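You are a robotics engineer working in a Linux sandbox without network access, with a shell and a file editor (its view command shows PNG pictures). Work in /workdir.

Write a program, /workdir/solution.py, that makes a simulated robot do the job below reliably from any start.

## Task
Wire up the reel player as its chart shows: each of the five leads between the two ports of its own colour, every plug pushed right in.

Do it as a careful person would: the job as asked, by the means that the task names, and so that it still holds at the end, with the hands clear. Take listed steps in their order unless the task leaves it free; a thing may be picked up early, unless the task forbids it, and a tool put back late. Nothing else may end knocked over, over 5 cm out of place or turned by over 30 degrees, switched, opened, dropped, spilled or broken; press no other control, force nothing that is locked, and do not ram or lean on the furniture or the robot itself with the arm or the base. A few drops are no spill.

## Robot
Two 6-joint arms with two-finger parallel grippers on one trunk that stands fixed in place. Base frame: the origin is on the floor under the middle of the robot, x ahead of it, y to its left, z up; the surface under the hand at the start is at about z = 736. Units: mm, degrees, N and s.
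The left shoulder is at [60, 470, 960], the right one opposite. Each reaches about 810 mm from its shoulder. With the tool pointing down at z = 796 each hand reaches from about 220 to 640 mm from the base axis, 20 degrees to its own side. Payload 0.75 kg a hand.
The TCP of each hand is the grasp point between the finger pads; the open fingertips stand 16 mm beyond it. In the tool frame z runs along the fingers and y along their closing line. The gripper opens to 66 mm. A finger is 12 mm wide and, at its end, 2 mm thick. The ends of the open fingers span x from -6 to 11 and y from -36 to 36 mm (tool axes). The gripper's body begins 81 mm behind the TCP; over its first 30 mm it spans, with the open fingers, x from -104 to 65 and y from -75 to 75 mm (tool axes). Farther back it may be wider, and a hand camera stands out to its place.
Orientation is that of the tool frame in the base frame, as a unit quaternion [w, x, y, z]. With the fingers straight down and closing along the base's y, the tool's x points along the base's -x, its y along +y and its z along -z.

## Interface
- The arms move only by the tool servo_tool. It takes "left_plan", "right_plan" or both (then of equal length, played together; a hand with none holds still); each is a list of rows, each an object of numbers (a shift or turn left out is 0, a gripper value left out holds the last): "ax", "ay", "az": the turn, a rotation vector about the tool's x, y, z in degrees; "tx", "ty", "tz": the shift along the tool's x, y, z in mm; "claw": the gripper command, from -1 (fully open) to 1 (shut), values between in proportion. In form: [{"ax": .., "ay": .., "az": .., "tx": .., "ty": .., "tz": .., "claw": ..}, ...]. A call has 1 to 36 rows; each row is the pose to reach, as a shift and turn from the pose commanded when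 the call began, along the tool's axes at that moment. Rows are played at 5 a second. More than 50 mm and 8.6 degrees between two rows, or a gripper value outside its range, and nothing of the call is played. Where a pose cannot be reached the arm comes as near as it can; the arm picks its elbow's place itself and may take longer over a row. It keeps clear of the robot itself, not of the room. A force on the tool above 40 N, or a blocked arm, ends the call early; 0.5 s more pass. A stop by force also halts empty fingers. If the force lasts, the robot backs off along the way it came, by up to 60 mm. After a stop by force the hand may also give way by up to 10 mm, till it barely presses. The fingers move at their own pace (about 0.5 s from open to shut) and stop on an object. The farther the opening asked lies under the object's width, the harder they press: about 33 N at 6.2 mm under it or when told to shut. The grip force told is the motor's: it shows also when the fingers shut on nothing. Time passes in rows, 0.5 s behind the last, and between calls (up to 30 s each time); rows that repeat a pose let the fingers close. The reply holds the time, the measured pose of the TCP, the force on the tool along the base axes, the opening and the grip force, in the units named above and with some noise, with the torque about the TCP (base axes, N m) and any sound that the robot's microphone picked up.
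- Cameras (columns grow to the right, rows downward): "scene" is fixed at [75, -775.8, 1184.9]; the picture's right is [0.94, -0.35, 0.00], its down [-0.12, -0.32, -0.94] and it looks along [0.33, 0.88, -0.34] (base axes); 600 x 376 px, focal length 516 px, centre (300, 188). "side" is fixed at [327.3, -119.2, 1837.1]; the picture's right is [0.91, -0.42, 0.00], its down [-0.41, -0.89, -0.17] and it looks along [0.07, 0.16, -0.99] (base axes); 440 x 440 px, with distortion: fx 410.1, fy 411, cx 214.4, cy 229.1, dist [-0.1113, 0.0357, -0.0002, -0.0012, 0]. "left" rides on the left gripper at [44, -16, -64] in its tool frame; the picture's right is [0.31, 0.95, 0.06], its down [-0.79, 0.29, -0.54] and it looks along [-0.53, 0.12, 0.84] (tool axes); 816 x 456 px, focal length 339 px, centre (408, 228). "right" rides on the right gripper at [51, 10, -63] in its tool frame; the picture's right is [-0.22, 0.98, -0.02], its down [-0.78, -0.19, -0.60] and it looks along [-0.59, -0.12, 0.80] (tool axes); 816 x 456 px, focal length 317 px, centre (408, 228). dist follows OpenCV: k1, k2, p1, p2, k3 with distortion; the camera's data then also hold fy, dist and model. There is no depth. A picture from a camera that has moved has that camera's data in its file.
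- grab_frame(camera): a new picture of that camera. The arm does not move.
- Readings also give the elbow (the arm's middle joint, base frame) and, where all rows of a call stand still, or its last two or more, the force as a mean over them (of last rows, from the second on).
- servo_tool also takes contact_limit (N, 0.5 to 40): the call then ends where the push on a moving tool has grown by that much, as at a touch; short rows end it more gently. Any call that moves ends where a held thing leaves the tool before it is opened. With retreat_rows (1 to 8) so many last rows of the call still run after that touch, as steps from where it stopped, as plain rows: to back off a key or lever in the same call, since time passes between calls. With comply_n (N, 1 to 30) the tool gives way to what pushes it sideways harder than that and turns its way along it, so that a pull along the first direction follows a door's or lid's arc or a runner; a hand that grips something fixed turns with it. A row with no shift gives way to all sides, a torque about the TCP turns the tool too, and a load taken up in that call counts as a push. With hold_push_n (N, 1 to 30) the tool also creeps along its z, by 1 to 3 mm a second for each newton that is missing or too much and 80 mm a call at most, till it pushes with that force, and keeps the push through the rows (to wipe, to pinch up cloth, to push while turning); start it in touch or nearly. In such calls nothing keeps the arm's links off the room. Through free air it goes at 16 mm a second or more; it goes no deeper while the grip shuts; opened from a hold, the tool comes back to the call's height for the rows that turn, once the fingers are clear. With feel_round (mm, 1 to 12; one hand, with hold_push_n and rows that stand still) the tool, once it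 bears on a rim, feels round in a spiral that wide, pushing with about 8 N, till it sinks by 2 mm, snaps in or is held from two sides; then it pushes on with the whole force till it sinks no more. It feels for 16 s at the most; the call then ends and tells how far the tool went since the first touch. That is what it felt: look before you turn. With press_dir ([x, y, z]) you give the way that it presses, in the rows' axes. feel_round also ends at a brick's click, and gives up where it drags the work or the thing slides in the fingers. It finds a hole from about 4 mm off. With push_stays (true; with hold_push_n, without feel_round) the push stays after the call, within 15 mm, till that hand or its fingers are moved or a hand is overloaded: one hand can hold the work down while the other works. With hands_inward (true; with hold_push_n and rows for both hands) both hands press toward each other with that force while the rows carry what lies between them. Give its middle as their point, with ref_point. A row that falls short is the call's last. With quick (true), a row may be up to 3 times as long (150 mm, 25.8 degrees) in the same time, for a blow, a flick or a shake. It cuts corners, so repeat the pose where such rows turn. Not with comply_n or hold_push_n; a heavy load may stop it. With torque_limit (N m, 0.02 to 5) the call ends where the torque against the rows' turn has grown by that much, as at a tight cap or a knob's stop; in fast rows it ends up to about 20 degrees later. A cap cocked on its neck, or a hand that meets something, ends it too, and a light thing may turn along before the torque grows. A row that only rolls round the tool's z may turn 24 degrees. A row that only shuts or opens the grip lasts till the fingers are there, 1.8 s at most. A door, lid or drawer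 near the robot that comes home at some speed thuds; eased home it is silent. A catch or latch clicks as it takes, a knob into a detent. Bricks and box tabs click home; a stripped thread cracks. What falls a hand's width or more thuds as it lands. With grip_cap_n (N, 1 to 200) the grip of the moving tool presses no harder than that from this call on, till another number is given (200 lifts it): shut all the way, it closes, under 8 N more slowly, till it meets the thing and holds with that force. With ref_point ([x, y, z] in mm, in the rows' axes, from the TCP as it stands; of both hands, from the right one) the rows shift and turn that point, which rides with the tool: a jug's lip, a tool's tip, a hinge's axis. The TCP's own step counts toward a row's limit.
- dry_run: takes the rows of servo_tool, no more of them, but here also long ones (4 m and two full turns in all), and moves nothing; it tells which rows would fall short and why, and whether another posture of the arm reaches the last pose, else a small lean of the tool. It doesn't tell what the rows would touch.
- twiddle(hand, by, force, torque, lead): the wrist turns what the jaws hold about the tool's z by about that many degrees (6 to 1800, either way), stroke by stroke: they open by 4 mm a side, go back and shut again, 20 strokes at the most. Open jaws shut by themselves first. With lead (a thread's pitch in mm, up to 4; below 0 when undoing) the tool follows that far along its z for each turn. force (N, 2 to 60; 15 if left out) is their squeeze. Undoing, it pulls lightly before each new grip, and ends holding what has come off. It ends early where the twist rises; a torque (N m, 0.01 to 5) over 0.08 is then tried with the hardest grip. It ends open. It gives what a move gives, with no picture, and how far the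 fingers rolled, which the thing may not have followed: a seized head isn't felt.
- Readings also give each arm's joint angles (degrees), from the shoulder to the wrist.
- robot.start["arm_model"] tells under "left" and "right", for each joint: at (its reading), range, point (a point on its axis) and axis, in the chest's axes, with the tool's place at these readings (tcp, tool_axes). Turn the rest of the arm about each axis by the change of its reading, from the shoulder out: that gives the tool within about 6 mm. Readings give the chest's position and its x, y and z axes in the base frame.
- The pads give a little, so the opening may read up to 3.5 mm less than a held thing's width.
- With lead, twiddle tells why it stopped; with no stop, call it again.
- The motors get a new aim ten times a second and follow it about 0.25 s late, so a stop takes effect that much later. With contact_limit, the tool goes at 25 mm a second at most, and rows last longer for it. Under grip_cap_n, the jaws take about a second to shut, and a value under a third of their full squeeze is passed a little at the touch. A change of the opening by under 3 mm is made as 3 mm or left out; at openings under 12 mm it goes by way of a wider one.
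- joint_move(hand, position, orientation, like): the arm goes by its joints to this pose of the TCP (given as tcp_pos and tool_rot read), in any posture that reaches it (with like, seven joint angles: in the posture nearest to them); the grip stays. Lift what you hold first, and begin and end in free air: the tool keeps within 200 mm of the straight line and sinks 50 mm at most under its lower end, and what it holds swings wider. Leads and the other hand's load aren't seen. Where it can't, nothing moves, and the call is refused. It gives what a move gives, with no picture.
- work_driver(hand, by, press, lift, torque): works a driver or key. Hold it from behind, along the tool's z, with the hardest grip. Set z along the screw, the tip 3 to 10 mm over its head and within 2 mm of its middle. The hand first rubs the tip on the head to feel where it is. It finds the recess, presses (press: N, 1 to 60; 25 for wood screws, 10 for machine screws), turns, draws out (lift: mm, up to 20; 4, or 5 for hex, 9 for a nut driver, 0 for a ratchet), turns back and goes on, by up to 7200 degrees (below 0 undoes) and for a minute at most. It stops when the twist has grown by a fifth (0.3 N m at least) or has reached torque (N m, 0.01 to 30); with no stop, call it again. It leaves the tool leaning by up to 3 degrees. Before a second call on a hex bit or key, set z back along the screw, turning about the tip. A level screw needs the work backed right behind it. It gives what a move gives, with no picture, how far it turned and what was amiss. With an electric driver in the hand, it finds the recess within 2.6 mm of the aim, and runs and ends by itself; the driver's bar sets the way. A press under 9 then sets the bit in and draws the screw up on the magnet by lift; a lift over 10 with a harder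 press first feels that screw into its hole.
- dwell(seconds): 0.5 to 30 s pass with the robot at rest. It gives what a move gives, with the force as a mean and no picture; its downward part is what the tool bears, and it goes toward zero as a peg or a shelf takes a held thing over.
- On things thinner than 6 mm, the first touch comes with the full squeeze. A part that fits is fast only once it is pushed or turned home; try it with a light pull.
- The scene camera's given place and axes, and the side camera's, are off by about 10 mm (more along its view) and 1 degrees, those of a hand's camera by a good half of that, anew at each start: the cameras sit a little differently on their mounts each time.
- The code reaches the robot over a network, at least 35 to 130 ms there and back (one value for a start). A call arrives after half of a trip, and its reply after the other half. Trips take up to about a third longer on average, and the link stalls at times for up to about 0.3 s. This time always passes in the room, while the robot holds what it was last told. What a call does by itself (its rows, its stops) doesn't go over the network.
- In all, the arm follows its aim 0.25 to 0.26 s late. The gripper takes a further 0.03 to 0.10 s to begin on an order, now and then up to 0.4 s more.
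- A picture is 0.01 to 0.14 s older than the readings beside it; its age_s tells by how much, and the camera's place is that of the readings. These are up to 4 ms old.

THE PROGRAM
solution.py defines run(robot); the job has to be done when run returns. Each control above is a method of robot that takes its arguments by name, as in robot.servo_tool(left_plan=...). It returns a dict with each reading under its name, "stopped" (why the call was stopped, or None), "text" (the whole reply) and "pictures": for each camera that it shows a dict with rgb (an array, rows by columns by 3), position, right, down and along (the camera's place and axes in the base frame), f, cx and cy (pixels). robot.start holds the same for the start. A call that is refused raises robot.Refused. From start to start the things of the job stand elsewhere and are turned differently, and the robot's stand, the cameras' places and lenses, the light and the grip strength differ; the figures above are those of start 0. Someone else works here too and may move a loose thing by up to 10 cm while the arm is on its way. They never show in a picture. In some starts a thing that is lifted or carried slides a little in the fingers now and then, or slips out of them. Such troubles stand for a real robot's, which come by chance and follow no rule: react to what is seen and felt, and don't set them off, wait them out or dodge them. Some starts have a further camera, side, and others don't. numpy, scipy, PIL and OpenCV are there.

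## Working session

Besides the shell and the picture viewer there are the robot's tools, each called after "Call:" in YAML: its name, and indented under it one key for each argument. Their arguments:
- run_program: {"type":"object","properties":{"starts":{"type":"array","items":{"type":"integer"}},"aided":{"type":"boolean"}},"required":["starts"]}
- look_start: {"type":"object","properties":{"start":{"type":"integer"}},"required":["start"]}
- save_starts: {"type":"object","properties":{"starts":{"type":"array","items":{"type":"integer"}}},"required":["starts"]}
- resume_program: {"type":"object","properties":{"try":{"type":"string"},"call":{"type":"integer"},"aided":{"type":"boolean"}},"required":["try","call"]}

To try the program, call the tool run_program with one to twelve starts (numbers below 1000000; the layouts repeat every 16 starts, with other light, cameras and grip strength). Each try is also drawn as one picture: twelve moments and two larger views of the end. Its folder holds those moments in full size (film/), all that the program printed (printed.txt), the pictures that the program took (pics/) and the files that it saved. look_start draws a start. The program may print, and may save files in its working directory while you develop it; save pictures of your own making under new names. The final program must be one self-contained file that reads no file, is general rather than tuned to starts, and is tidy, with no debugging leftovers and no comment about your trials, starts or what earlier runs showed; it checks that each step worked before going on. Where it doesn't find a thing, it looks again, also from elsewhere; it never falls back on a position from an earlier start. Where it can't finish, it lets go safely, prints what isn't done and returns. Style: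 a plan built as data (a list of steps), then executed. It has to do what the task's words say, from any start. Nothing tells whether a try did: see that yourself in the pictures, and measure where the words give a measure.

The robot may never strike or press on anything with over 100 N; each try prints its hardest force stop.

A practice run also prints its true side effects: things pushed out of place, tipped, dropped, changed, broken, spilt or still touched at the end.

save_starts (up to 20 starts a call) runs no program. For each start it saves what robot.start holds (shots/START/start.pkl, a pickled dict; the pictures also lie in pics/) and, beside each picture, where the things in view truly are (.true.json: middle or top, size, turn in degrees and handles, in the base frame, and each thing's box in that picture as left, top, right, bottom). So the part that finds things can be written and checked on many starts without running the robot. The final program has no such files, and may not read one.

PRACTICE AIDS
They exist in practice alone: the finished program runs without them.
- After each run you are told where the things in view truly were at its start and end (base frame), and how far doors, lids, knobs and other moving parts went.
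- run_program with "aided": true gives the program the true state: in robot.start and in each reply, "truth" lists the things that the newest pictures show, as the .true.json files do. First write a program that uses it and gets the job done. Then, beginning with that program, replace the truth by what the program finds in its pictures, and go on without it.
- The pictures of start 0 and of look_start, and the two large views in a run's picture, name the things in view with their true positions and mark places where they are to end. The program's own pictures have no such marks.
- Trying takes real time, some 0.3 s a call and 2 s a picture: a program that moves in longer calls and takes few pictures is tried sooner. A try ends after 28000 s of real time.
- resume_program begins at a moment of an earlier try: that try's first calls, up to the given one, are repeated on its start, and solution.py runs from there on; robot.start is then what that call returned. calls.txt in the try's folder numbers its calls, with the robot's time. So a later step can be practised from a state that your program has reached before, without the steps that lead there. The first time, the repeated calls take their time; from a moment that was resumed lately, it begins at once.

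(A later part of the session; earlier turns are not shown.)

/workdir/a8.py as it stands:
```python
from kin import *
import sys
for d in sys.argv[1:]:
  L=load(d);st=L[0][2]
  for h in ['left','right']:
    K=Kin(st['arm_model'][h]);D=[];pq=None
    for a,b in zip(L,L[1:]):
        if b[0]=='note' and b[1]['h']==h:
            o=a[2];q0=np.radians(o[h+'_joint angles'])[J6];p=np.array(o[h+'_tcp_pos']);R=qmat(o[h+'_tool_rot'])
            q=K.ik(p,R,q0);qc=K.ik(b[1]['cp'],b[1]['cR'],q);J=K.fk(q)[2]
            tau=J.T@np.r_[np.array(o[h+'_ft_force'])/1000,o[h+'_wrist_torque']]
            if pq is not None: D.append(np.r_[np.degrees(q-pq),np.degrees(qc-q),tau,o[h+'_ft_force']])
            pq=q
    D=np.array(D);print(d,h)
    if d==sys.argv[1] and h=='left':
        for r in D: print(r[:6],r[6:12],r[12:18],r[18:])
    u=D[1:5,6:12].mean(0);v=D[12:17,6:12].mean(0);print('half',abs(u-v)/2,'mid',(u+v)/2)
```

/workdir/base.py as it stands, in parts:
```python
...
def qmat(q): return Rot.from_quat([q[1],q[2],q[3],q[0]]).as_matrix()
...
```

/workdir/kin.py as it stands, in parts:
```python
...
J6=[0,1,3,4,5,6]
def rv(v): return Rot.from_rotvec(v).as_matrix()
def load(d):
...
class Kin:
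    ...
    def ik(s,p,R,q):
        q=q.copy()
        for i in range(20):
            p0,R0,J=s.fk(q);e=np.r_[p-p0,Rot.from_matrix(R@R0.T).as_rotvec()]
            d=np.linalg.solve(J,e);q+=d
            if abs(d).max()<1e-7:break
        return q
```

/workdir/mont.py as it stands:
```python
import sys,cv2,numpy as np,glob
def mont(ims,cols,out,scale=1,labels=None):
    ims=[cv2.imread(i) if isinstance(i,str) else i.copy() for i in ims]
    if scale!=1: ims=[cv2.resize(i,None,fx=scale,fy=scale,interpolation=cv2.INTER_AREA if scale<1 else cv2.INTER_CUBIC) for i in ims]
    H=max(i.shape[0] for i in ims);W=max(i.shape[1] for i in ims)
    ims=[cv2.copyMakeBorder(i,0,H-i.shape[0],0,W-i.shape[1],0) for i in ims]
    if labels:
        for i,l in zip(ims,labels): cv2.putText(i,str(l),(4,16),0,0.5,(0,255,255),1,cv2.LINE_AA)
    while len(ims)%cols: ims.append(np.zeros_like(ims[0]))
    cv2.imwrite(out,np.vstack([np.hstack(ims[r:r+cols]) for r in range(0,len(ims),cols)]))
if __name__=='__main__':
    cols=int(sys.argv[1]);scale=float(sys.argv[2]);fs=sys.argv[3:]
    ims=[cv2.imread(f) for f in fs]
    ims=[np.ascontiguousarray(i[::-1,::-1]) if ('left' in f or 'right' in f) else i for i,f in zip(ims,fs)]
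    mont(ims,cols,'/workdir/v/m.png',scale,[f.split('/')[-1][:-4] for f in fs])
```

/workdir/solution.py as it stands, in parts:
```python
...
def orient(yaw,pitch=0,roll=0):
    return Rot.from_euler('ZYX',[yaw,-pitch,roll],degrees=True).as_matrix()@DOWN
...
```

```bash
cd /workdir; cat runs/004*/printed.txt; python3 a8.py runs/004_start?
```

```text
runs/004_start0 left
[ 25.99  41.62 -32.42 -39.51 -14.45  48.75] [-0.13  0.05  0.35 -0.5  -0.53  0.37] [-1.29  0.76  3.66  0.75  2.32  0.05] [-7.6 12.2  0.9]
[1.36 0.08 0.61 1.34 1.34 1.28] [ 0.01 -1.52  1.24 -0.34 -0.36  0.59] [ 1.71  1.07 -3.02 -0.39 -2.94 -0.06] [  7.8 -13.4  -5. ]
[ 0.03 -0.21  0.66 -0.11 -0.15  0.41] [ 0.18 -1.51  0.78 -0.02 -0.02  0.38] [ 1.91  0.73 -3.39 -0.33 -3.04  0.02] [  7.8 -14.2  -4.5]
[ 0.05 -0.06 -0.02  0.05 -0.02  0.01] [ 0.23 -1.55  0.9   0.03  0.1   0.48] [ 1.9   1.19 -3.11 -0.28 -3.04 -0.01] [  7.8 -14.1  -5.3]
[ 0.08 -0.21  0.34  0.19  0.04  0.23] [ 0.25 -1.44  0.65 -0.06  0.16  0.35] [ 0.81  1.69 -2.38 -0.41 -2.61 -0.09] [  8.3 -11.5  -5.9]
[ 0.01 -0.    0.04 -0.16  0.04 -0.02] [-0.16 -1.04  0.22 -0.3  -0.28 -0.03] [ 0.62  1.35  0.36  0.44 -0.44  0.08] [ 0.1 -1.8 -2.8]
[-0.34  0.05 -0.1  -0.23 -0.27 -0.37] [-0.11 -0.78  0.01 -0.37 -0.31  0.04] [-0.09  1.58  1.24  0.46  0.4   0.08] [-0.9  0.8 -2.3]
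[-0.3  -0.02  0.03 -0.3  -0.32 -0.37] [-0.11 -0.46 -0.31 -0.37 -0.29  0.11] [-0.44  0.98  1.86  0.52  1.13  0.11] [-3.2  4.3 -0.5]
[-0.33 -0.02 -0.22 -0.14 -0.38 -0.18] [-0.08 -0.15 -0.4  -0.53 -0.21 -0.01] [-0.64  1.09  2.22  0.58  1.36  0.12] [-3.8  5.5 -0.5]
[-0.15 -0.05 -0.15 -0.9  -0.43 -0.13] [-0.23  0.2  -0.54  0.07 -0.08 -0.18] [-1.29 -0.16  2.18  0.39  1.91  0.1 ] [-4.8  8.3  2.2]
[-0.2   0.01 -0.12  0.07 -0.01 -0.16] [-0.13  0.3  -0.52 -0.1  -0.17 -0.12] [-1.51  0.3   3.17  0.53  2.45  0.07] [-6.6 11.   1.9]
[-0.09  0.05 -0.15  0.07 -0.1  -0.13] [-0.13  0.34 -0.48 -0.27 -0.17 -0.1 ] [-1.42  0.11  3.1   0.5   2.47  0.04] [-6.8 11.   2.3]
[-0.14  0.16 -0.37  0.12  0.13 -0.45] [-0.09  0.28 -0.21 -0.49 -0.4   0.25] [-1.69  0.43  3.65  0.5   2.78  0.  ] [-7.5 12.5  2. ]
[-0.99  0.88 -0.43 -1.44 -1.28 -0.23] [-0.1   0.4  -0.78 -0.05 -0.12 -0.52] [-1.69  0.15  3.15  0.58  2.54  0.1 ] [-6.9 11.2  2.4]
[ 0.02  0.25 -0.39 -0.11  0.06 -0.1 ] [-0.23  0.25 -0.49 -0.05 -0.28 -0.52] [-1.46  0.21  3.41  0.62  2.68  0.08] [-8.  11.9  2.4]
[-0.22  0.03 -0.16  0.1  -0.05 -0.3 ] [-0.06  0.27 -0.38 -0.2  -0.28 -0.26] [-1.49 -0.49  2.58  0.29  2.38  0.01] [-6.6 10.5  3.3]
[-0.02 -0.01 -0.03  0.03 -0.03 -0.16] [-0.09  0.32 -0.4  -0.28 -0.3  -0.15] [-1.43  0.42  3.5   0.49  2.6  -0.05] [-7.8 11.9  2. ]
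[0.81 0.12 0.38 0.85 0.74 0.66] [ 0.31 -1.    0.42  0.07  0.16  0.39] [ 1.    0.66 -2.76 -0.59 -2.4  -0.11] [  8.  -11.1  -3.8]
[ 0.57 -0.26  0.68  0.69  0.32  0.41] [ 0.23 -1.24  0.24 -0.11  0.34  0.48] [ 1.46  0.84 -3.34 -0.58 -2.99 -0.1 ] [  9.1 -13.7  -4.8]
[-0.   -0.1   0.23 -0.08 -0.06  0.23] [ 0.29 -1.19  0.06  0.02  0.45  0.3 ] [ 1.67  1.07 -3.31 -0.48 -3.13 -0.05] [  9.  -14.1  -5.4]
[ 0.23 -0.04 -0.01 -0.01  0.4   0.08] [ 0.11 -1.2   0.12  0.07  0.11  0.27] [ 1.21  1.71 -1.79 -0.26 -2.24 -0.11] [ 6.4 -9.9 -5.5]
[0. 0. 0. 0. 0. 0.] [ 0.11 -1.2   0.12  0.07  0.11  0.27] [ 1.11  2.62 -0.96 -0.04 -1.97 -0.1 ] [ 5.6 -8.8 -6.8]
[-26.03 -42.08  31.53  38.87  13.62 -49.32] [-0.07 -0.76  0.25  0.08  0.74 -0.27] [ 0.37 -0.16 -3.27 -0.12 -2.23 -0.03] [ 8.5 -6.1  0.5]
half [0.14 0.9  0.67 0.06 0.12 0.35] mid [ 0.03 -0.6   0.22 -0.16 -0.15  0.11]
runs/004_start0 right
half [0.12 0.57 0.32 0.06 0.17 0.08] mid [-0.06 -0.13 -0.02 -0.29  0.06  0.05]
runs/004_start1 left
half [0.14 1.   0.53 0.15 0.2  0.16] mid [ 0.02 -0.48 -0.02 -0.04  0.02  0.07]
runs/004_start1 right
half [0.25 0.54 0.11 0.81 0.4  0.5 ] mid [ 0.07 -0.2   0.13 -0.64  0.24  0.38]
runs/004_start2 left
half [0.16 0.79 0.16 0.26 0.25 0.03] mid [ 0.06 -0.31  0.22 -0.19 -0.07  0.24]
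runs/004_start2 right
half [0.16 0.78 0.45 0.04 0.16 0.21] mid [ 0.03 -0.46  0.13  0.47 -0.33 -0.24]
runs/004_start3 left
half [0.08 0.9  0.1  0.56 0.55 0.32] mid [-0.08 -0.54  0.23 -0.32 -0.2   0.06]
runs/004_start3 right
half [0.11 0.65 0.35 0.06 0.1  0.11] mid [-0.01 -0.29  0.16 -0.34  0.02  0.16]
```

```bash
cd /workdir; cat > a8.py <<'EOF'
from kin import *
import sys
for d in sys.argv[1:]:
  L=load(d);st=L[0][2]
  for h in ['left','right']:
    K=Kin(st['arm_model'][h]);pq=None
    for a,b in zip(L,L[1:]):
        if b[0]=='note' and b[1]['h']==h:
            o=a[2];q0=np.radians(o[h+'_joint angles'])[J6];p=np.array(o[h+'_tcp_pos']);R=qmat(o[h+'_tool_rot'])
            qc=K.ik(b[1]['cp'],b[1]['cR'],q0)
            print(o['time_s'],np.degrees(q0),np.degrees(qc-q0),p,b[1]['cp']-p,Rot.from_matrix(b[1]['cR']@R.T).as_rotvec(degrees=True))
EOF
python3 a8.py runs/004_start0
```

```text
1.4 [ 33.4  -0.4 107.1  -5.4  65.6  35.8] [ 0.25 -0.49  0.08 -0.64 -0.08 -0.08] [380.4 279.7 977.1] [-0.4  0.3  2.9] [ 0.16 -0.71 -0.56]
5.5 [ 59.4  41.3  74.6 -45.1  51.1  84.6] [-0.14  0.05  0.32 -0.42 -0.43  0.39] [448.8  29.3 861.6] [ 1.2  0.7 -1.6] [-0.07 -0.23 -0.15]
6.3 [ 60.7  41.3  75.2 -43.7  52.4  85.9] [ 0.06 -1.45  1.22 -0.32 -0.23  0.59] [433.5  27.3 854.8] [-1.01  1.88  8.64] [-0.75 -0.44  0.08]
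7.1 [ 60.8  41.2  75.8 -43.7  52.5  86.3] [ 0.16 -1.55  0.82 -0.12 -0.13  0.39] [432.1  29.2 853.4] [-1.95 -0.08 10.5 ] [-0.88 -0.38  0.1 ]
7.8 [ 60.8  41.1  75.8 -43.7  52.5  86.3] [ 0.26 -1.55  0.92 -0.02 -0.03  0.49] [431.7  28.6 854. ] [-2.73  0.49 10.13] [-0.8  -0.29  0.23]
8.6 [ 60.9  40.9  76.2 -43.6  52.5  86.5] [ 0.26 -1.45  0.62 -0.02  0.07  0.39] [430.   29.4 853.8] [-2.2  -0.33 10.55] [-0.75 -0.42  0.1 ]
9.3 [ 60.9  40.9  76.2 -43.7  52.5  86.5] [-0.14 -1.05  0.22 -0.32 -0.33 -0.01] [430.2  29.7 853.9] [ 2.29 -0.52  9.54] [-0.78 -0.66 -0.18]
10.1 [ 60.6  40.9  76.2 -44.   52.2  86.2] [-0.14 -0.75 -0.08 -0.32 -0.33 -0.01] [433.6  30.7 854.4] [ 2.4  -1.41  8.36] [-0.78 -0.7  -0.22]
10.8 [ 60.3  40.9  76.2 -44.2  51.8  85.8] [-0.14 -0.45 -0.38 -0.42 -0.23  0.09] [436.6  31.7 855. ] [ 2.91 -2.28  7.07] [-0.8  -0.7  -0.15]
11.6 [ 59.9  40.9  75.9 -44.4  51.5  85.6] [-0.04 -0.15 -0.38 -0.52 -0.23 -0.01] [440.1  31.6 856.7] [ 2.91 -2.01  4.69] [-0.39 -0.7  -0.29]
12.3 [ 59.8  40.9  75.7 -45.2  51.1  85.4] [-0.24  0.15 -0.48 -0.02 -0.13 -0.11] [443.7  30.6 859.7] [ 2.81 -0.82  0.99] [-0.28 -0.12  0.07]
13.1 [ 59.6  40.9  75.6 -45.2  51.1  85.4] [-0.14  0.25 -0.48 -0.12 -0.23 -0.21] [445.4  31.4 860.2] [ 2.27 -1.55  0.26] [-0.2  -0.21 -0.12]
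13.8 [ 59.5  41.   75.4 -45.2  51.1  85.2] [-0.14  0.25 -0.38 -0.22 -0.33 -0.11] [446.3  31.1 860.4] [ 2.54 -1.18 -0.17] [-0.06 -0.29 -0.17]
14.6 [ 59.4  41.   75.3 -45.2  51.   85. ] [-0.14  0.35 -0.38 -0.32 -0.33 -0.01] [447.9  31.1 860.7] [ 2.1 -1.1 -0.7] [-0.18 -0.38 -0.19]
15.3 [ 58.4  42.   74.6 -46.4  50.   84.5] [-0.14  0.35 -0.68 -0.12 -0.33 -0.51] [459.   33.3 857. ] [ 2.59 -2.38  0.67] [-0.06 -0.25 -0.39]
16.1 [ 58.4  42.2  74.2 -46.4  49.9  84.3] [-0.24  0.25 -0.38 -0.22 -0.33 -0.41] [459.8  32.1 856.9] [ 2.95 -1.07  0.53] [-0.06 -0.19 -0.37]
16.8 [ 58.2  42.3  74.1 -46.4  49.9  84.1] [-0.09  0.2  -0.33 -0.27 -0.38 -0.26] [461.7  32.8 857.4] [ 1.63 -1.71 -0.09] [-0.04 -0.23 -0.41]
17.6 [ 58.2  42.3  74.1 -46.4  49.9  83.9] [-0.14  0.25 -0.38 -0.32 -0.43 -0.11] [461.9  32.7 857.6] [ 2.   -1.56 -0.4 ] [-0.06 -0.28 -0.35]
18.3 [ 58.9  42.3  74.6 -45.6  50.4  84.6] [ 0.36 -0.95  0.32  0.08  0.27  0.39] [452.7  31.3 852.5] [-2.7 -1.3  7.5] [-0.66 -0.23  0.13]
19.1 [ 59.5  42.1  75.2 -45.   50.8  85.1] [ 0.26 -1.25  0.22 -0.02  0.37  0.39] [445.3  30.9 850. ] [-1.12 -1.25 11.16] [-0.85 -0.57  0.3 ]
19.8 [ 59.6  42.   75.4 -45.   50.8  85.2] [ 0.21 -1.2   0.07  0.03  0.42  0.34] [445.   31.6 849.8] [-1.4  -1.98 11.47] [-0.82 -0.52  0.24]
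20.6 [ 59.7  41.9  75.4 -44.9  51.1  85.2] [ 0.16 -1.15  0.12 -0.02  0.17  0.39] [443.2  31.3 850.2] [-0.19 -1.71 11.19] [-1.05 -0.48  0.2 ]
23.3 [ 59.7  41.9  75.4 -44.9  51.1  85.2] [ 0.16 -1.15  0.12 -0.02  0.17  0.39] [443.2  31.3 850.2] [-0.19 -1.71 11.19] [-1.05 -0.48  0.2 ]
25.4 [ 33.7  -0.1 106.9  -6.1  64.8  35.9] [-0.05 -0.79  0.28  0.06  0.72 -0.18] [383.2 277.5 976.8] [-3.2  2.5  3.2] [ 0.12  0.21 -0.1 ]
2.9 [ 33.4  -0.9 107.3  -5.3  65.8  35.3] [ 0.25  0.01 -0.11 -0.74 -0.29  0.42] [ 378.1 -280.9  978.5] [1.9 0.9 1.5] [-0.24 -0.82  0.09]
27.4 [ 39.5  14.9 121.4 -68.1  26.   98.5] [ 0.56  0.68  0.19 -0.66  0.32  0.83] [ 453.4 -251.1  865.8] [-3.4  1.1 -5.8] [-0.8   0.39  0.2 ]
28.1 [ 41.4  14.7 122.5 -66.1  27.6  99.7] [ 0.16 -0.62  0.59 -1.16  0.22  1.13] [ 438.5 -248.8  859.3] [-0.88 -1.4   3.28] [ 0.1  -0.58 -0.05]
28.9 [ 41.7  14.6 123.1 -67.3  27.7 101.4] [ 0.06 -0.72  0.19  0.24  0.32 -0.37] [ 436.3 -249.6  858.7] [-0.34 -0.67  4.2 ] [-0.04 -0.27  0.01]
29.6 [ 41.8  14.4 123.2 -67.3  27.7 101.4] [ 0.06 -0.62  0.19  0.34  0.42 -0.27] [ 435.9 -249.3  859.3] [-0.76 -1.01  3.76] [ 0.03 -0.24 -0.21]
30.4 [ 41.9  14.4 123.2 -66.1  28.1 100.7] [ 0.06 -0.72  0.29 -0.76  0.12  0.53] [ 433.9 -250.   858.5] [ 0.41 -0.35  4.73] [ 0.12 -0.68  0.18]
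31.1 [ 41.7  14.4 123.2 -66.7  27.8 100.9] [-0.14 -0.32 -0.11 -0.56  0.02 -0.07] [ 435.2 -250.1  859.1] [ 2.42 -0.1   3.48] [-0.01 -0.58  0.27]
31.9 [ 41.4  14.4 123.1 -66.9  27.7 100.5] [-0.14 -0.02 -0.31 -0.66 -0.18  0.03] [ 437.  -251.3  859.5] [3.1  1.18 2.58] [ 0.1  -0.52  0.33]
32.6 [ 41.2  14.4 123.  -67.6  27.3 100.5] [-0.24  0.28 -0.51 -0.26 -0.08 -0.27] [ 439.7 -251.   861.1] [2.88 0.94 0.47] [-0.11 -0.24  0.27]
33.4 [ 40.9  14.4 122.4 -67.1  27.1  99.4] [-0.24  0.58 -0.21 -1.06 -0.18  0.53] [ 442.4 -249.5  863. ] [ 2.66 -0.52 -1.94] [-0.33 -0.21  0.21]
34.1 [ 40.5  14.6 122.2 -67.2  26.6  99. ] [-0.14  0.68 -0.31 -1.26  0.02  0.63] [ 445.  -249.   862.7] [ 2.53 -1.   -2.17] [-0.58 -0.18  0.26]
34.9 [ 40.5  14.9 122.1 -68.   26.6  99.3] [-0.24  0.48 -0.31 -0.56 -0.08  0.23] [ 445.9 -249.   861.7] [ 2.46 -1.   -1.34] [-0.25 -0.17  0.02]
35.6 [ 40.5  15.  122.  -68.2  26.6  99.4] [-0.34  0.48 -0.31 -0.46 -0.18  0.03] [ 446.2 -249.2  861.8] [ 2.98 -0.8  -1.62] [-0.15 -0.09  0.06]
36.4 [ 40.3  15.1 121.8 -68.2  26.6  99.3] [-0.24  0.48 -0.21 -0.56 -0.28  0.03] [ 448.  -249.6  862.2] [ 2.  -0.4 -2.2] [-0.23 -0.01  0.28]
37.1 [ 39.1  16.1 121.1 -69.5  25.3  98.3] [-0.04  0.48 -0.51 -0.26  0.02  0.03] [ 456.  -251.1  859.1] [ 2.19  0.94 -0.94] [-0.13 -0.03  0.02]
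37.9 [ 39.1  16.3 120.8 -69.6  25.2  98.3] [-0.14  0.38 -0.31 -0.26  0.02 -0.07] [ 457.1 -250.1  858.9] [ 1.91 -0.09 -0.93] [-0.17 -0.06  0.13]
38.6 [ 39.   16.3 120.8 -69.6  25.2  98.2] [-0.09  0.43 -0.36 -0.31 -0.03 -0.02] [ 457.4 -250.3  859.1] [ 2.02  0.09 -1.23] [-0.19 -0.07  0.19]
39.4 [ 39.   16.3 120.8 -69.6  25.2  98.2] [-0.14  0.48 -0.41 -0.36 -0.08 -0.07] [ 457.4 -250.3  859.1] [ 2.43  0.07 -1.32] [-0.21 -0.09  0.25]
40.1 [ 39.8  16.3 121.1 -67.9  26.   98.1] [ 0.26 -0.72  0.49 -0.86  0.32  1.23] [ 451.2 -249.1  856.2] [-1.2 -0.9  3.8] [ 0.23 -0.59 -0.28]
40.9 [ 40.3  15.8 121.7 -67.3  26.3  98.8] [ 0.26 -0.72  0.39 -0.96  0.52  1.03] [ 446.6 -249.6  856.3] [-0.72 -0.41  4.58] [-0.07 -0.71 -0.18]
41.6 [ 40.3  15.8 121.7 -67.1  26.3  98.7] [ 0.31 -0.77  0.44 -1.11  0.57  1.18] [ 446.4 -249.6  856.2] [-0.93 -0.41  4.77] [-0.09 -0.84 -0.13]
42.4 [ 40.3  15.7 121.7 -67.1  26.3  98.7] [ 0.36 -0.72  0.49 -1.06  0.62  1.23] [ 446.4 -249.3  856.8] [-1.34 -0.72  4.26] [-0.07 -0.68 -0.18]
45.1 [ 40.3  15.7 121.7 -67.   26.3  98.7] [ 0.36 -0.72  0.49 -1.16  0.62  1.23] [ 446.3 -249.3  856.8] [-1.24 -0.72  4.26] [-0.07 -0.68 -0.18]
46.8 [ 33.7  -0.5 107.7  -5.8  65.3  35.8] [-0.05 -0.39 -0.51 -0.24  0.21 -0.08] [ 378.  -280.   974.7] [2.  0.  5.3] [ 0.22 -0.71  0.13]
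```

```bash
cd /workdir; mkdir -p src
cat > a9.py <<'EOF'
from kin import *
st=load('runs/004_start0')[0][2];K=Kin(st['arm_model']['left']);q=K.at.copy();pp=K.p;pR=K.R
for P in [(330,330,1000,0,0,0),(350,260,930,10,15,0),(380,250,890,-30,20,-15),(370,170,900,25,30,15),(400,110,880,20,35,-20),(370,130,960,-5,5,0),(400,60,880,-30,30,15),(400,0,880,-10,45,0),(330,330,1000,0,0,0)]:
    p=np.array(P[:3]);R=orient(*P[3:]);m=999
    for t in np.linspace(0,1,12):
        q=K.ik(pp+t*(p-pp),pR@rv(t*Rot.from_matrix(pR.T@R).as_rotvec()),q);m=min(m,np.degrees(q[4]))
    pp,pR=p,R;print(P,np.degrees(q).round(),round(m))
print('insertion postures: elbow/wrist')
for yaw in(-12,0,12):
  for y in (-40,0,50,100,200,300,400):
    o=''
    for pitch in (10,20,30,40,50):
        p=np.array([515-y*np.tan(np.radians(yaw)),y,785]);R=orient(yaw,pitch);w=p-200*R[:,2]
        if np.linalg.norm(w-K.pt[1])>603: o+='     --   ';continue
        q=K.at.copy()
        for t in np.linspace(0,1,25): q=K.ik(K.p+t*(p-K.p),K.R@rv(t*Rot.from_matrix(K.R.T@R).as_rotvec()),q)
        o+='  %4.0f/%3.0f'%tuple(np.degrees(q[[2,4]]))
    print('%4d %4d'%(yaw,y),o)
EOF
python3 a9.py
```

```text
(330, 330, 1000, 0, 0, 0) [ 27.  -9. 112.   0.  77.  27.] 77
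(350, 260, 930, 10, 15, 0) [ 42.  -0. 118. -15.  54.  60.] 54
(380, 250, 890, -30, 20, -15) [ 26.   5. 123.  28.  37. -27.] 36
(370, 170, 900, 25, 30, 15) [ 58.  27.  89. -31.  79.  97.] 33
(400, 110, 880, 20, 35, -20) [ 57.  21. 108. -54.  33. 112.] 33
(370, 130, 960, -5, 5, 0) [49. 19. 83. -4. 74. 45.] 33
(400, 60, 880, -30, 30, 15) [ 60.  30.  88. -38.  50.  56.] 50
(400, 0, 880, -10, 45, 0) [ 66.  36.  82. -54.  46.  89.] 46
(330, 330, 1000, 0, 0, 0) [ 27.  -9. 112.   0.  77.  27.] 45
insertion postures: elbow/wrist
 -12  -40      --        --       26/ 61    44/ 47    54/ 41
 -12    0      --       29/ 67    49/ 50    60/ 39    67/ 35
 -12   50     30/ 74    51/ 55    64/ 41    73/ 32    79/ 30
 -12  100     49/ 64    64/ 48    75/ 34    83/ 25    89/ 25
 -12  200     68/ 54    80/ 38    89/ 24    97/ 15   102/ 20
 -12  300     76/ 50    87/ 33    96/ 17   104/  5   109/ 17
 -12  400     76/ 50    87/ 33    97/ 17   104/  4   110/ 17
   0  -40      --        --        --        --       33/ 57
   0    0      --        --       38/ 60    49/ 52    56/ 48
   0   50     33/ 74    50/ 59    61/ 49    68/ 43    73/ 42
   0  100     56/ 62    67/ 50    76/ 41    82/ 36    86/ 37
   0  200     80/ 50    89/ 37    96/ 28   102/ 25   107/ 31
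   0  300     94/ 42   103/ 28   110/ 17   116/ 18   121/ 29
   0  400    102/ 37   110/ 22   118/  8   124/ 13   129/ 29
  12  -40      --        --        --        --        --   
  12    0      --        --        --       32/ 67    38/ 64
  12   50     35/ 75    48/ 64    56/ 57    61/ 54    65/ 55
  12  100     61/ 62    69/ 54    75/ 48    79/ 47    82/ 49
  12  200     90/ 47    96/ 39   101/ 35   105/ 36   108/ 42
  12  300    109/ 36   115/ 27   121/ 24   125/ 29   128/ 39
  12  400    122/ 29   129/ 17   135/ 15   140/ 25   143/ 41
```

```bash
cd /workdir; mkdir -p dev; cat > src/10_geometry.py <<'EOF'
import itertools
from dataclasses import dataclass, field

import cv2
import numpy as np
from scipy import ndimage
from scipy.optimize import least_squares
from scipy.spatial.transform import Rotation

# ---------------------------------------------------------------- geometry
# Poses are 4 x 4 matrices in millimetres; joint angles are in radians.


def pose(place=(0, 0, 0), yaw=0.0, pitch=0.0, roll=0.0):
    """A pose from a place and angles in degrees; a positive pitch raises its x axis."""
    result = np.eye(4)
    result[:3, :3] = Rotation.from_euler("ZYX", [yaw, -pitch, roll], degrees=True).as_matrix()
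    result[:3, 3] = place
    return result


def angles(frame):
    """Yaw, pitch and roll of a pose, as pose() takes them."""
    return Rotation.from_matrix(frame[:3, :3]).as_euler("ZYX", degrees=True) * [1, -1, 1]


FINGERS_DOWN = np.diag([-1.0, 1.0, -1.0, 1.0])


def tool_pose(place, yaw=0.0, pitch=0.0, roll=0.0):
    """The tool with its fingers down; a positive pitch points them ahead."""
    return pose(place, yaw, pitch, roll) @ FINGERS_DOWN


def screw(step):
    """The pose made of a shift and a rotation vector."""
    result = np.eye(4)
    result[:3, :3] = cv2.Rodrigues(np.array(step[3:], float))[0]
    result[:3, 3] = step[:3]
    return result


def unscrew(frame):
    return np.r_[frame[:3, 3], Rotation.from_matrix(frame[:3, :3]).as_rotvec()]


def between(first, second):
    """The second pose, seen from the first."""
    return np.linalg.solve(first, second)


def carry(frame, points):
    return np.asarray(points) @ frame[:3, :3].T + frame[:3, 3]


def within(frame, points):
    return (np.asarray(points) - frame[:3, 3]) @ frame[:3, :3]


def raised(frame, height):
    return pose((0, 0, height)) @ frame


def unit(vectors):
    return vectors / (np.linalg.norm(vectors, axis=-1, keepdims=True) + 1e-12)


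def pose_from_axes(place, axes):
    left, _, right = np.linalg.svd(np.transpose(axes))
    result = pose(place)
    result[:3, :3] = left @ right
    return result


def straight_line(start, end, spacing=12.0):
    """Poses on the straight way from start to end, without the start."""
    step = unscrew(between(start, end))
    count = 1 + int(max(np.linalg.norm(step[:3]), 300 * np.linalg.norm(step[3:])) / spacing)
    return [start @ screw(step * k / count) for k in range(1, count + 1)]


class Chain:
    """The kinematics of one arm."""

    def __init__(self, model, chest):
        self.moving = [k for k, (low, high) in enumerate(model["range"]) if high > low]
        self.zero = np.radians(model["at"])[self.moving]
        self.limits = np.radians(model["range"])[self.moving]
        self.points = np.array(model["point"])[self.moving] + chest
        self.axes = unit(np.array(model["axis"])[self.moving])
        self.tool = pose_from_axes(np.add(model["tcp"], chest), model["tool_axes"])
        self.hinges = np.zeros((6, 4, 4))
        self.hinges[:, :3, :3] = np.cross(np.eye(3), self.axes[:, None])
        self.hinges[:, :3, 3] = np.cross(self.points, self.axes)

    def links(self, joints):
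        turn = (joints - self.zero)[..., None, None]
        steps = np.eye(4) + np.sin(turn) * self.hinges + (1 - np.cos(turn)) * (self.hinges @ self.hinges)
        return list(itertools.accumulate(np.moveaxis(steps, -3, 0), np.matmul))

    def forward(self, joints):
        return self.links(joints)[-1] @ self.tool

    def jacobian(self, joints):
        links = self.links(joints)
        tcp = carry(links[-1], self.tool[:3, 3])
        axes = np.array([link[:3, :3] @ axis for link, axis in zip(links, self.axes)])
        arms = np.array([tcp - carry(link, point) for link, point in zip(links, self.points)])
        return np.hstack([np.cross(axes, arms), axes]).T

    def inverse(self, goal, joints):
        """The joints near the given ones that reach the goal, with elbow and wrist bent down, or None."""
        joints = joints.copy()
        for _ in range(60):
            tool = self.forward(joints)
            error = (unscrew(between(tool, goal)).reshape(2, 3) @ tool[:3, :3].T).ravel()
            step = np.linalg.lstsq(self.jacobian(joints), error, rcond=None)[0]
            joints += step / max(1.0, abs(step).max() / 0.4)
            joints[[2, 4]] = np.maximum(joints[[2, 4]], 0.03)
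            if abs(step).max() < 1e-4:
                return joints if np.all((joints > self.limits[:, 0]) & (joints < self.limits[:, 1])) else None
        return None
EOF
cat > src/50_arm.py <<'EOF'
# ---------------------------------------------------------------- arms

FULL_OPENING = 66.0
SAG = np.radians([0, -0.35, 0, 0, 0, 0])  # by how much a joint's aim has to lead it against its load
STICK = np.radians([0.17, 0.7, 0.4, 0.25, 0.3, 0.25])  # and against its friction


class Setback(Exception):
    """A step did not work out."""


class Arm:
    """One arm. Poses given to it and told by it are true ones: the readings, corrected by its calibration."""

    def __init__(self, robot, name):
        self.robot, self.name = robot, name
        self.side = 1 if name == "left" else -1
        self.chain = Chain(robot.start["arm_model"][name], np.array(robot.start["chest position"]))
        self.aim = self.chain.tool.copy()
        self.trim = np.zeros(6)
        self.heading = np.zeros(6)
        self.offsets = np.zeros(6)
        self.read(robot.start)
        self.told_mount = between(self.chain.tool, told_camera(robot.start["pictures"][name]))
        self.mount = self.told_mount.copy()
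        self.goal = self.joints.copy()

    def read(self, reply):
        w, x, y, z = reply[self.name + "_tool_rot"]
        told = pose_from_axes(reply[self.name + "_tcp_pos"], Rotation.from_quat([x, y, z, w]).as_matrix().T)
        rounded = np.radians(reply[self.name + "_joint angles"])[self.chain.moving]
        exact = self.chain.inverse(told, rounded)
        self.joints = rounded if exact is None else exact
        self.opening = reply[self.name + "_width"]
        self.squeeze = reply[self.name + "_gripper_force"]
        self.force = np.array(reply[self.name + "_ft_force"])
        self.reply = reply

    @property
    def tool(self):
        return self.chain.forward(self.joints + self.offsets)

    def play(self, aims, opening=None, **options):
        for first in range(0, len(aims), 36):
            rows = []
            for aim in aims[first:first + 36]:
                step = unscrew(between(self.aim, aim))
                row = dict(zip(("tx", "ty", "tz", "ax", "ay", "az"), np.r_[step[:3], np.degrees(step[3:])].tolist()))
                if opening is not None:
                    row["claw"] = float(1 - 2 * opening / FULL_OPENING)
                rows.append(row)
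            reply = self.robot.servo_tool(**{self.name + "_plan": rows}, **options)
            self.aim = aim
            self.read(reply)
            if reply["stopped"] or "out of reach" in reply["text"]:
                self.aim = self.chain.forward(self.joints)
                raise Setback(reply["stopped"] or "out of reach")

    def follow(self, path, opening=None, pace=40.0, rest=0, **options):
        aims = [self.aim]
        for joints in path:
            self.heading = np.clip(self.heading + (joints - self.goal) / np.radians(0.05), -1, 1)
            self.goal = joints
            aim = self.chain.forward(joints + SAG + STICK * self.heading + self.trim)
            aims += straight_line(aims[-1], aim, pace)
        self.play(aims[1:] + aims[-1:] * rest, opening, **options)

    def swing(self, goal, opening=None, rest=1):
        end = self.chain.inverse(goal, self.goal + self.offsets) - self.offsets
        count = 1 + int(abs(end - self.goal).max() / np.radians(5))
        self.follow(np.linspace(self.goal, end, count + 1)[1:], opening, rest=rest)

    def move(self, goal, opening=None, pace=20.0, rest=0, **options):
        path = [self.goal + self.offsets]
        for frame in straight_line(self.chain.forward(path[0]), goal, pace):
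            path.append(self.chain.inverse(frame, path[-1]))
        self.follow(np.array(path[1:]) - self.offsets, opening, rest=rest, **options)


def told_camera(picture):
    return pose_from_axes(picture["position"], [picture["right"], picture["down"], picture["along"]])
EOF
cat > dev/rec.py <<'EOF'
import pickle, time
np.set_printoptions(precision=2,suppress=True,linewidth=200)
class Rec:
    def __init__(s,robot):
        global REC
        REC=s;s._r=robot;s.start=robot.start;s.Refused=robot.Refused;s.f=open('log.pkl','wb');s.t=open('dbg.txt','w');s.n=0;s.time=0;s.put('start',{},robot.start)
    def put(s,name,kw,o):
        s.time=o.get('time_s',s.time)
        o=dict(o);o['pictures']={c:{k:v for k,v in p.items() if k!='rgb'} for c,p in o.get('pictures',{}).items()}
        pickle.dump((name,kw,o),s.f);s.f.flush()
    def note(s,**kw): pickle.dump(('note',kw,{}),s.f);s.f.flush()
    def __getattr__(s,name):
        def call(**kw):
            o=getattr(s._r,name)(**kw);s.n+=1;s.put(name,kw,o);return o
        return call
def dbg(*a):
    print(f'[{REC.n} {REC.time:.0f}s]',*a,file=REC.t,flush=True)
EOF
cat > dev/e1.py <<'EOF'
def run(robot):
    robot=Rec(robot)
    arms=[Arm(robot,h) for h in('left','right')]
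    def P(a,x,y,z,yaw,pitch,roll): return tool_pose((x,a.side*y,z),a.side*yaw,pitch,a.side*roll)
    for a in arms: a.swing(P(a,330,330,1000,0,0,0));robot.grab_frame(camera=a.name)
    for a in arms:
        for p in [(350,260,930,10,15,0),(380,250,890,-30,25,-15),(370,170,900,25,35,15),(400,110,880,20,40,-20),(370,130,960,-5,5,0),(400,60,880,-30,35,15),(400,0,880,-10,45,0),(420,120,850,0,45,0),(420,270,860,10,25,10)]:
            a.swing(P(a,*p),rest=2);robot.grab_frame(camera=a.name)
            dbg(np.degrees(a.joints-a.goal),a.tool[:3,3]-P(a,*p)[:3,3])
        a.swing(P(a,340,150,830,0,0,0),rest=2);robot.grab_frame(camera=a.name)
        for w in (44,22,12): a.play([a.aim]*4,w);robot.grab_frame(camera=a.name)
        a.swing(P(a,400,60,880,0,35,0),66)
        for k in range(14):
            g=P(a,420+2*k,60,880,0,35,0);a.move(g)
            dbg('line',np.degrees(a.joints-a.goal),a.tool[:3,3]-g[:3,3],a.force)
        a.swing(P(a,330,330,1000,0,0,0))
EOF
cat src/10* src/50* dev/rec.py dev/e1.py > solution.py
```

```text
(no output)
```

Call:
run_program:
  starts: [0,2,3,4,9,15]
  aided: true

```text
start 0: the program ran to its end; ended at 113 s after 88 calls; force stops 0; side effects: none; picture: runs/005_start0/film.png
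truly, at the start (base frame, mm): red sound lead middle [265.0, -67.0, 738.0]; red sound plug middle [391.0, -62.0, 741.0], turned -105.0 degrees; red sound plug middle [372.0, -132.0, 741.0], turned -105.0 degrees; blue usb lead middle [356.0, 78.0, 738.0]; blue usb plug middle [459.0, 145.0, 740.0], turned -77.0 degrees; blue usb plug middle [480.0, 75.0, 740.0], turned -74.0 degrees; white sound lead middle [261.0, 67.0, 739.0]; white sound plug middle [325.0, 171.0, 741.0], turned -50.0 degrees; white sound plug middle [386.0, 109.0, 741.0], turned -58.0 degrees; green power lead middle [419.0, -249.0, 738.0]; green power plug middle [536.0, -209.0, 742.0], turned -88.0 degrees; green power plug middle [538.0, -281.0, 742.0], turned -88.0 degrees; yellow video lead middle [292.0, 340.0, 738.0]; yellow video plug middle [399.0, 402.0, 741.0], turned -77.0 degrees; yellow video plug middle [415.0, 332.0, 741.0], turned -77.0 degrees; tiny paintbrush middle [360.0, -425.0, 779.0], turned 99.0 degrees
truly, at the end (base frame, mm): red sound lead middle [265.0, -67.0, 738.0]; red sound plug middle [391.0, -62.0, 741.0], turned -105.0 degrees; red sound plug middle [372.0, -132.0, 741.0], turned -105.0 degrees; blue usb lead middle [356.0, 78.0, 738.0]; blue usb plug middle [459.0, 145.0, 740.0], turned -77.0 degrees; blue usb plug middle [480.0, 75.0, 740.0], turned -74.0 degrees; white sound lead middle [261.0, 67.0, 739.0]; white sound plug middle [325.0, 171.0, 741.0], turned -50.0 degrees; white sound plug middle [386.0, 109.0, 741.0], turned -58.0 degrees; green power lead middle [419.0, -249.0, 738.0]; green power plug middle [536.0, -209.0, 742.0], turned -88.0 degrees; green power plug middle [538.0, -281.0, 742.0], turned -88.0 degrees; yellow video lead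 middle [292.0, 340.0, 738.0]; yellow video plug middle [399.0, 402.0, 741.0], turned -77.0 degrees; yellow video plug middle [415.0, 332.0, 741.0], turned -77.0 degrees; tiny paintbrush middle [360.0, -425.0, 779.0], turned 99.0 degrees

start 2: the program ran to its end; ended at 116 s after 88 calls; force stops 0; side effects: none; picture: runs/005_start2/film.png
truly, at the start (base frame, mm): red sound lead middle [269.0, -132.0, 751.0]; red sound plug middle [390.0, -168.0, 753.0], turned -122.0 degrees; red sound plug middle [354.0, -231.0, 753.0], turned -123.0 degrees; blue usb lead middle [310.0, -103.0, 750.0]; blue usb plug middle [415.0, -37.0, 752.0], turned -76.0 degrees; blue usb plug middle [436.0, -107.0, 752.0], turned -75.0 degrees; white sound lead middle [272.0, 51.0, 750.0]; white sound plug middle [385.0, 109.0, 753.0], turned -80.0 degrees; white sound plug middle [398.0, 38.0, 753.0], turned -80.0 degrees; green power lead middle [270.0, -339.0, 750.0]; green power plug middle [392.0, -309.0, 754.0], turned -93.0 degrees; green power plug middle [388.0, -381.0, 754.0], turned -93.0 degrees; yellow video lead middle [401.0, 250.0, 750.0]; yellow video plug middle [526.0, 256.0, 753.0], turned -104.0 degrees; yellow video plug middle [508.0, 187.0, 753.0], turned -104.0 degrees; ribbed waist ring middle [297.0, -544.0, 755.0], turned -98.0 degrees
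truly, at the end (base frame, mm): red sound lead middle [269.0, -132.0, 751.0]; red sound plug middle [390.0, -168.0, 753.0], turned -122.0 degrees; red sound plug middle [354.0, -231.0, 753.0], turned -123.0 degrees; blue usb lead middle [310.0, -103.0, 750.0]; blue usb plug middle [415.0, -37.0, 752.0], turned -76.0 degrees; blue usb plug middle [436.0, -107.0, 752.0], turned -75.0 degrees; white sound lead middle [272.0, 51.0, 750.0]; white sound plug middle [385.0, 109.0, 753.0], turned -80.0 degrees; white sound plug middle [398.0, 38.0, 753.0], turned -80.0 degrees; green power lead middle [270.0, -339.0, 750.0]; green power plug middle [392.0, -309.0, 754.0], turned -93.0 degrees; green power plug middle [388.0, -381.0, 754.0], turned -93.0 degrees; yellow video lead middle [401.0, 250.0, 750.0]; yellow video plug middle [526.0, 256.0, 753.0], turned -104.0 degrees; yellow video plug middle [508.0, 187.0, 753.0], turned -104.0 degrees; hourglass middle [483.0, 429.0, 818.0], turned -98.0 degrees

start 3: the program ran to its end; ended at 115 s after 88 calls; force stops 0; side effects: none; picture: runs/005_start3/film.png
truly, at the start (base frame, mm): red sound lead middle [280.0, -132.0, 744.0]; red sound plug middle [405.0, -129.0, 746.0], turned -106.0 degrees; red sound plug middle [385.0, -199.0, 746.0], turned -106.0 degrees; blue usb lead middle [305.0, 43.0, 746.0]; blue usb plug middle [418.0, -1.0, 746.0], turned -128.0 degrees; blue usb plug middle [375.0, -59.0, 746.0], turned -128.0 degrees; white sound lead middle [312.0, 122.0, 745.0]; white sound plug middle [438.0, 132.0, 746.0], turned -102.0 degrees; white sound plug middle [419.0, 62.0, 746.0], turned -103.0 degrees; green power lead middle [336.0, -393.0, 744.0]; green power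 plug middle [456.0, -365.0, 747.0], turned -94.0 degrees; green power plug middle [450.0, -437.0, 747.0], turned -94.0 degrees; yellow video lead middle [274.0, 176.0, 744.0]; yellow video plug middle [376.0, 245.0, 747.0], turned -73.0 degrees; yellow video plug middle [396.0, 176.0, 747.0], turned -72.0 degrees; tiny paintbrush middle [249.0, -501.0, 786.0], turned 86.0 degrees
truly, at the end (base frame, mm): red sound lead middle [280.0, -132.0, 744.0]; red sound plug middle [405.0, -129.0, 746.0], turned -106.0 degrees; red sound plug middle [385.0, -199.0, 746.0], turned -106.0 degrees; blue usb lead middle [305.0, 43.0, 746.0]; blue usb plug middle [418.0, -1.0, 746.0], turned -128.0 degrees; blue usb plug middle [375.0, -59.0, 746.0], turned -128.0 degrees; white sound lead middle [312.0, 122.0, 745.0]; white sound plug middle [438.0, 132.0, 746.0], turned -102.0 degrees; white sound plug middle [419.0, 62.0, 746.0], turned -103.0 degrees; green power lead middle [336.0, -393.0, 744.0]; green power plug middle [456.0, -365.0, 747.0], turned -94.0 degrees; green power plug middle [450.0, -437.0, 747.0], turned -94.0 degrees; yellow video lead middle [274.0, 176.0, 744.0]; yellow video plug middle [376.0, 245.0, 747.0], turned -73.0 degrees; yellow video plug middle [396.0, 176.0, 747.0], turned -72.0 degrees; hourglass middle [453.0, 457.0, 805.0], turned -94.0 degrees

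start 4: the program ran to its end; ended at 115 s after 88 calls; force stops 0; side effects: none; picture: runs/005_start4/film.png
truly, at the start (base frame, mm): red sound lead middle [322.0, -62.0, 750.0]; red sound plug middle [446.0, -32.0, 752.0], turned -89.0 degrees; red sound plug middle [440.0, -104.0, 752.0], turned -95.0 degrees; blue usb lead middle [360.0, -19.0, 749.0]; blue usb plug middle [406.0, 90.0, 752.0], turned -45.0 degrees; blue usb plug middle [472.0, 48.0, 752.0], turned -42.0 degrees; white sound lead middle [275.0, 182.0, 749.0]; white sound plug middle [365.0, 270.0, 752.0], turned -63.0 degrees; white sound plug middle [398.0, 206.0, 752.0], turned -63.0 degrees; green power lead middle [487.0, -294.0, 749.0]; green power plug middle [583.0, -216.0, 753.0], turned -68.0 degrees; green power plug middle [610.0, -282.0, 753.0], turned -68.0 degrees; yellow video lead middle [348.0, 247.0, 750.0]; yellow video plug middle [415.0, 351.0, 752.0], turned -50.0 degrees; yellow video plug middle [461.0, 296.0, 752.0], turned -50.0 degrees; tiny paintbrush middle [417.0, -383.0, 789.0], turned 103.0 degrees
truly, at the end (base frame, mm): red sound lead middle [322.0, -62.0, 750.0]; red sound plug middle [446.0, -32.0, 752.0], turned -89.0 degrees; red sound plug middle [440.0, -104.0, 752.0], turned -95.0 degrees; blue usb lead middle [360.0, -19.0, 749.0]; blue usb plug middle [406.0, 90.0, 752.0], turned -45.0 degrees; blue usb plug middle [472.0, 48.0, 752.0], turned -42.0 degrees; white sound lead middle [275.0, 182.0, 749.0]; white sound plug middle [365.0, 270.0, 752.0], turned -63.0 degrees; white sound plug middle [398.0, 206.0, 752.0], turned -63.0 degrees; green power lead middle [487.0, -294.0, 749.0]; green power plug middle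 [583.0, -216.0, 753.0], turned -68.0 degrees; green power plug middle [610.0, -282.0, 753.0], turned -68.0 degrees; yellow video lead middle [348.0, 247.0, 750.0]; yellow video plug middle [415.0, 351.0, 752.0], turned -50.0 degrees; yellow video plug middle [461.0, 296.0, 752.0], turned -50.0 degrees; tiny paintbrush middle [417.0, -383.0, 789.0], turned 103.0 degrees

start 9: the program ran to its end; ended at 115 s after 88 calls; force stops 0; side effects: none; picture: runs/005_start9/film.png
truly, at the start (base frame, mm): red sound lead middle [319.0, -190.0, 744.0]; red sound plug middle [396.0, -89.0, 745.0], turned -54.0 degrees; red sound plug middle [440.0, -149.0, 745.0], turned -58.0 degrees; blue usb lead middle [276.0, -35.0, 744.0]; blue usb plug middle [381.0, 32.0, 745.0], turned -74.0 degrees; blue usb plug middle [400.0, -38.0, 745.0], turned -74.0 degrees; white sound lead middle [332.0, 21.0, 743.0]; white sound plug middle [443.0, 83.0, 745.0], turned -77.0 degrees; white sound plug middle [459.0, 13.0, 745.0], turned -77.0 degrees; green power lead middle [312.0, -219.0, 744.0]; green power plug middle [438.0, -229.0, 747.0], turned -108.0 degrees; green power plug middle [411.0, -292.0, 746.0], turned -110.0 degrees; yellow video lead middle [300.0, 215.0, 743.0]; yellow video plug middle [385.0, 306.0, 746.0], turned -60.0 degrees; yellow video plug middle [422.0, 244.0, 746.0], turned -60.0 degrees; hourglass middle [394.0, 525.0, 809.0], turned -87.0 degrees
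truly, at the end (base frame, mm): red sound lead middle [319.0, -190.0, 744.0]; red sound plug middle [396.0, -89.0, 745.0], turned -54.0 degrees; red sound plug middle [440.0, -149.0, 745.0], turned -58.0 degrees; blue usb lead middle [276.0, -35.0, 744.0]; blue usb plug middle [381.0, 32.0, 745.0], turned -74.0 degrees; blue usb plug middle [400.0, -38.0, 745.0], turned -74.0 degrees; white sound lead middle [332.0, 21.0, 743.0]; white sound plug middle [443.0, 83.0, 745.0], turned -77.0 degrees; white sound plug middle [459.0, 13.0, 745.0], turned -77.0 degrees; green power lead middle [312.0, -219.0, 744.0]; green power plug middle [438.0, -229.0, 747.0], turned -108.0 degrees; green power plug middle [411.0, -292.0, 746.0], turned -110.0 degrees; yellow video lead middle [300.0, 215.0, 743.0]; yellow video plug middle [385.0, 306.0, 746.0], turned -60.0 degrees; yellow video plug middle [422.0, 244.0, 746.0], turned -60.0 degrees; tiny paintbrush middle [306.0, -450.0, 784.0], turned 93.0 degrees

start 15: the program ran to its end; ended at 116 s after 88 calls; force stops 0; side effects: none; picture: runs/005_start15/film.png
truly, at the start (base frame, mm): red sound lead middle [368.0, -153.0, 738.0]; red sound plug middle [493.0, -157.0, 740.0], turned -108.0 degrees; red sound plug middle [469.0, -226.0, 740.0], turned -109.0 degrees; blue usb lead middle [376.0, -78.0, 738.0]; blue usb plug middle [458.0, 14.0, 739.0], turned -57.0 degrees; blue usb plug middle [494.0, -47.0, 739.0], turned -60.0 degrees; white sound lead middle [306.0, 153.0, 739.0]; white sound plug middle [431.0, 141.0, 740.0], turned -107.0 degrees; white sound plug middle [402.0, 73.0, 740.0], turned -115.0 degrees; green power lead middle [266.0, -226.0, 737.0]; green power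 plug middle [385.0, -257.0, 740.0], turned -122.0 degrees; green power plug middle [347.0, -318.0, 740.0], turned -122.0 degrees; yellow video lead middle [325.0, 207.0, 737.0]; yellow video plug middle [414.0, 284.0, 740.0], turned -71.0 degrees; yellow video plug middle [452.0, 219.0, 740.0], turned -67.0 degrees; tiny paintbrush middle [320.0, -455.0, 779.0], turned 93.0 degrees
truly, at the end (base frame, mm): red sound lead middle [368.0, -153.0, 738.0]; red sound plug middle [493.0, -157.0, 740.0], turned -108.0 degrees; red sound plug middle [469.0, -226.0, 740.0], turned -109.0 degrees; blue usb lead middle [376.0, -78.0, 738.0]; blue usb plug middle [458.0, 14.0, 739.0], turned -57.0 degrees; blue usb plug middle [494.0, -47.0, 739.0], turned -60.0 degrees; white sound lead middle [306.0, 153.0, 739.0]; white sound plug middle [431.0, 141.0, 740.0], turned -107.0 degrees; white sound plug middle [402.0, 73.0, 740.0], turned -115.0 degrees; green power lead middle [266.0, -226.0, 737.0]; green power plug middle [385.0, -257.0, 740.0], turned -122.0 degrees; green power plug middle [347.0, -318.0, 740.0], turned -122.0 degrees; yellow video lead middle [325.0, 207.0, 737.0]; yellow video plug middle [414.0, 284.0, 740.0], turned -71.0 degrees; yellow video plug middle [452.0, 219.0, 740.0], turned -67.0 degrees; tiny paintbrush middle [320.0, -455.0, 779.0], turned 93.0 degrees
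```

```bash
cd /workdir; head -23 runs/005_start0/dbg.txt | cut -d']' -f2-4; python3 mont.py 3 .66 runs/005_start{0,2,3,4,9,15}/pics/0{06,12,18}_left.png 2>&1 | tail -1; ls runs/005_start0/pics/*.png | xargs -n1 basename | tr '\n' ' '
```

```text
 [ 0.13 -0.18 -0.41  0.45  0.19 -0.24] [ 0.  -2.6  2.9]
 [ 0.13 -0.2   0.2   0.37 -0.22 -0.15] [-0.7 -0.8  0.7]
 [-0.01 -0.1   0.08 -0.12  0.13  0.01] [0.1 0.8 0.8]
 [ 0.12 -0.11 -0.17  0.18  0.03 -0.15] [-0.4 -1.5  1.6]
 [-0.13 -0.31  0.15  0.33  0.26 -0.39] [-1.1  1.2  1.6]
 [ 0.37  0.2  -0.59  0.12  0.54  0.23] [-1.5 -2.9  1.2]
 [ 0.07  0.02 -0.21  0.05  0.65 -0.23] [0.1 0.9 0.9]
 [ 0.19 -0.32  0.19 -0.14  0.08  0.36] [-1.2 -0.6  2. ]
 [-0.13 -0.44  0.21  0.51 -0.19 -0.44] [-0.8  0.1  1.5]
 line [-0.26  0.14 -0.25  0.34 -0.07 -0.59] [ 1.7  0.3 -0.4] [-7.1 11.3  1. 
 line [-0.27  0.25 -0.57  0.46  0.09 -0.79] [ 2.3 -0.4  0.2] [-7.4 10.9 -0.7
 line [-0.2   0.06 -0.24  0.37  0.02 -0.6 ] [1.2 0.2 0.2] [-6.8 11.3  1.4
 line [-0.2   0.06 -0.24  0.37  0.02 -0.6 ] [1.2 0.2 0.2] [-6.9 11.7  0.2
 line [-0.08 -0.03 -0.18  0.41 -0.02 -0.61] [ 0.2 -0.6  0.7] [-5.6 11.2  1.2
 line [-0.01 -0.15 -0.01  0.37 -0.03 -0.51] [-0.6 -0.4  0.9] [-6.7 10.8  0.5
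 line [ 0.1   0.06 -0.19  0.35  0.02 -0.39] [-1.  -1.5 -0. ] [-6.5 10.6  0.3
 line [ 0.01 -0.03 -0.04  0.33 -0.07 -0.43] [-0.6 -0.7  0.1] [-7.7 11.3  0.5
 line [-0.02  0.02 -0.18  0.38 -0.02 -0.52] [-0.2 -0.9  0.3] [-7.  11.1  0.8
 line [ 0.02  0.07 -0.3   0.41  0.06 -0.53] [-0.3 -1.4  0.4] [-6.4 10.4 -0.2
 line [ 0.09 -0.07 -0.07  0.31  0.16 -0.3 ] [-1.2 -0.6  0.5] [-5.7  7.4  1.4
 line [ 0.03 -0.29  0.38  0.18  0.06 -0.19] [-1.5  1.2  0.3] [-7.1 10.5  0.2
 line [-0.02 -0.25  0.4   0.13  0.1  -0.21] [-1.1  1.8 -0.1] [-7.5 10.4  0.9
 line [-0.04 -0.3   0.37  0.23 -0.07 -0.25] [-1.   1.1  0.4] [-6.4 11.2 -0.1
TypeError: 'NoneType' object is not subscriptable
000_left.png 000_right.png 000_scene.png 000_side.png 002_left.png 004_right.png 007_left.png 009_left.png 012_left.png 014_left.png 017_left.png 019_left.png 021_left.png 024_left.png 026_left.png 028_left.png 031_left.png 033_left.png 035_left.png 057_right.png 059_right.png 062_right.png 064_right.png 067_right.png 069_right.png 071_right.png 074_right.png 076_right.png 078_right.png 081_right.png 083_right.png 085_right.png 
```

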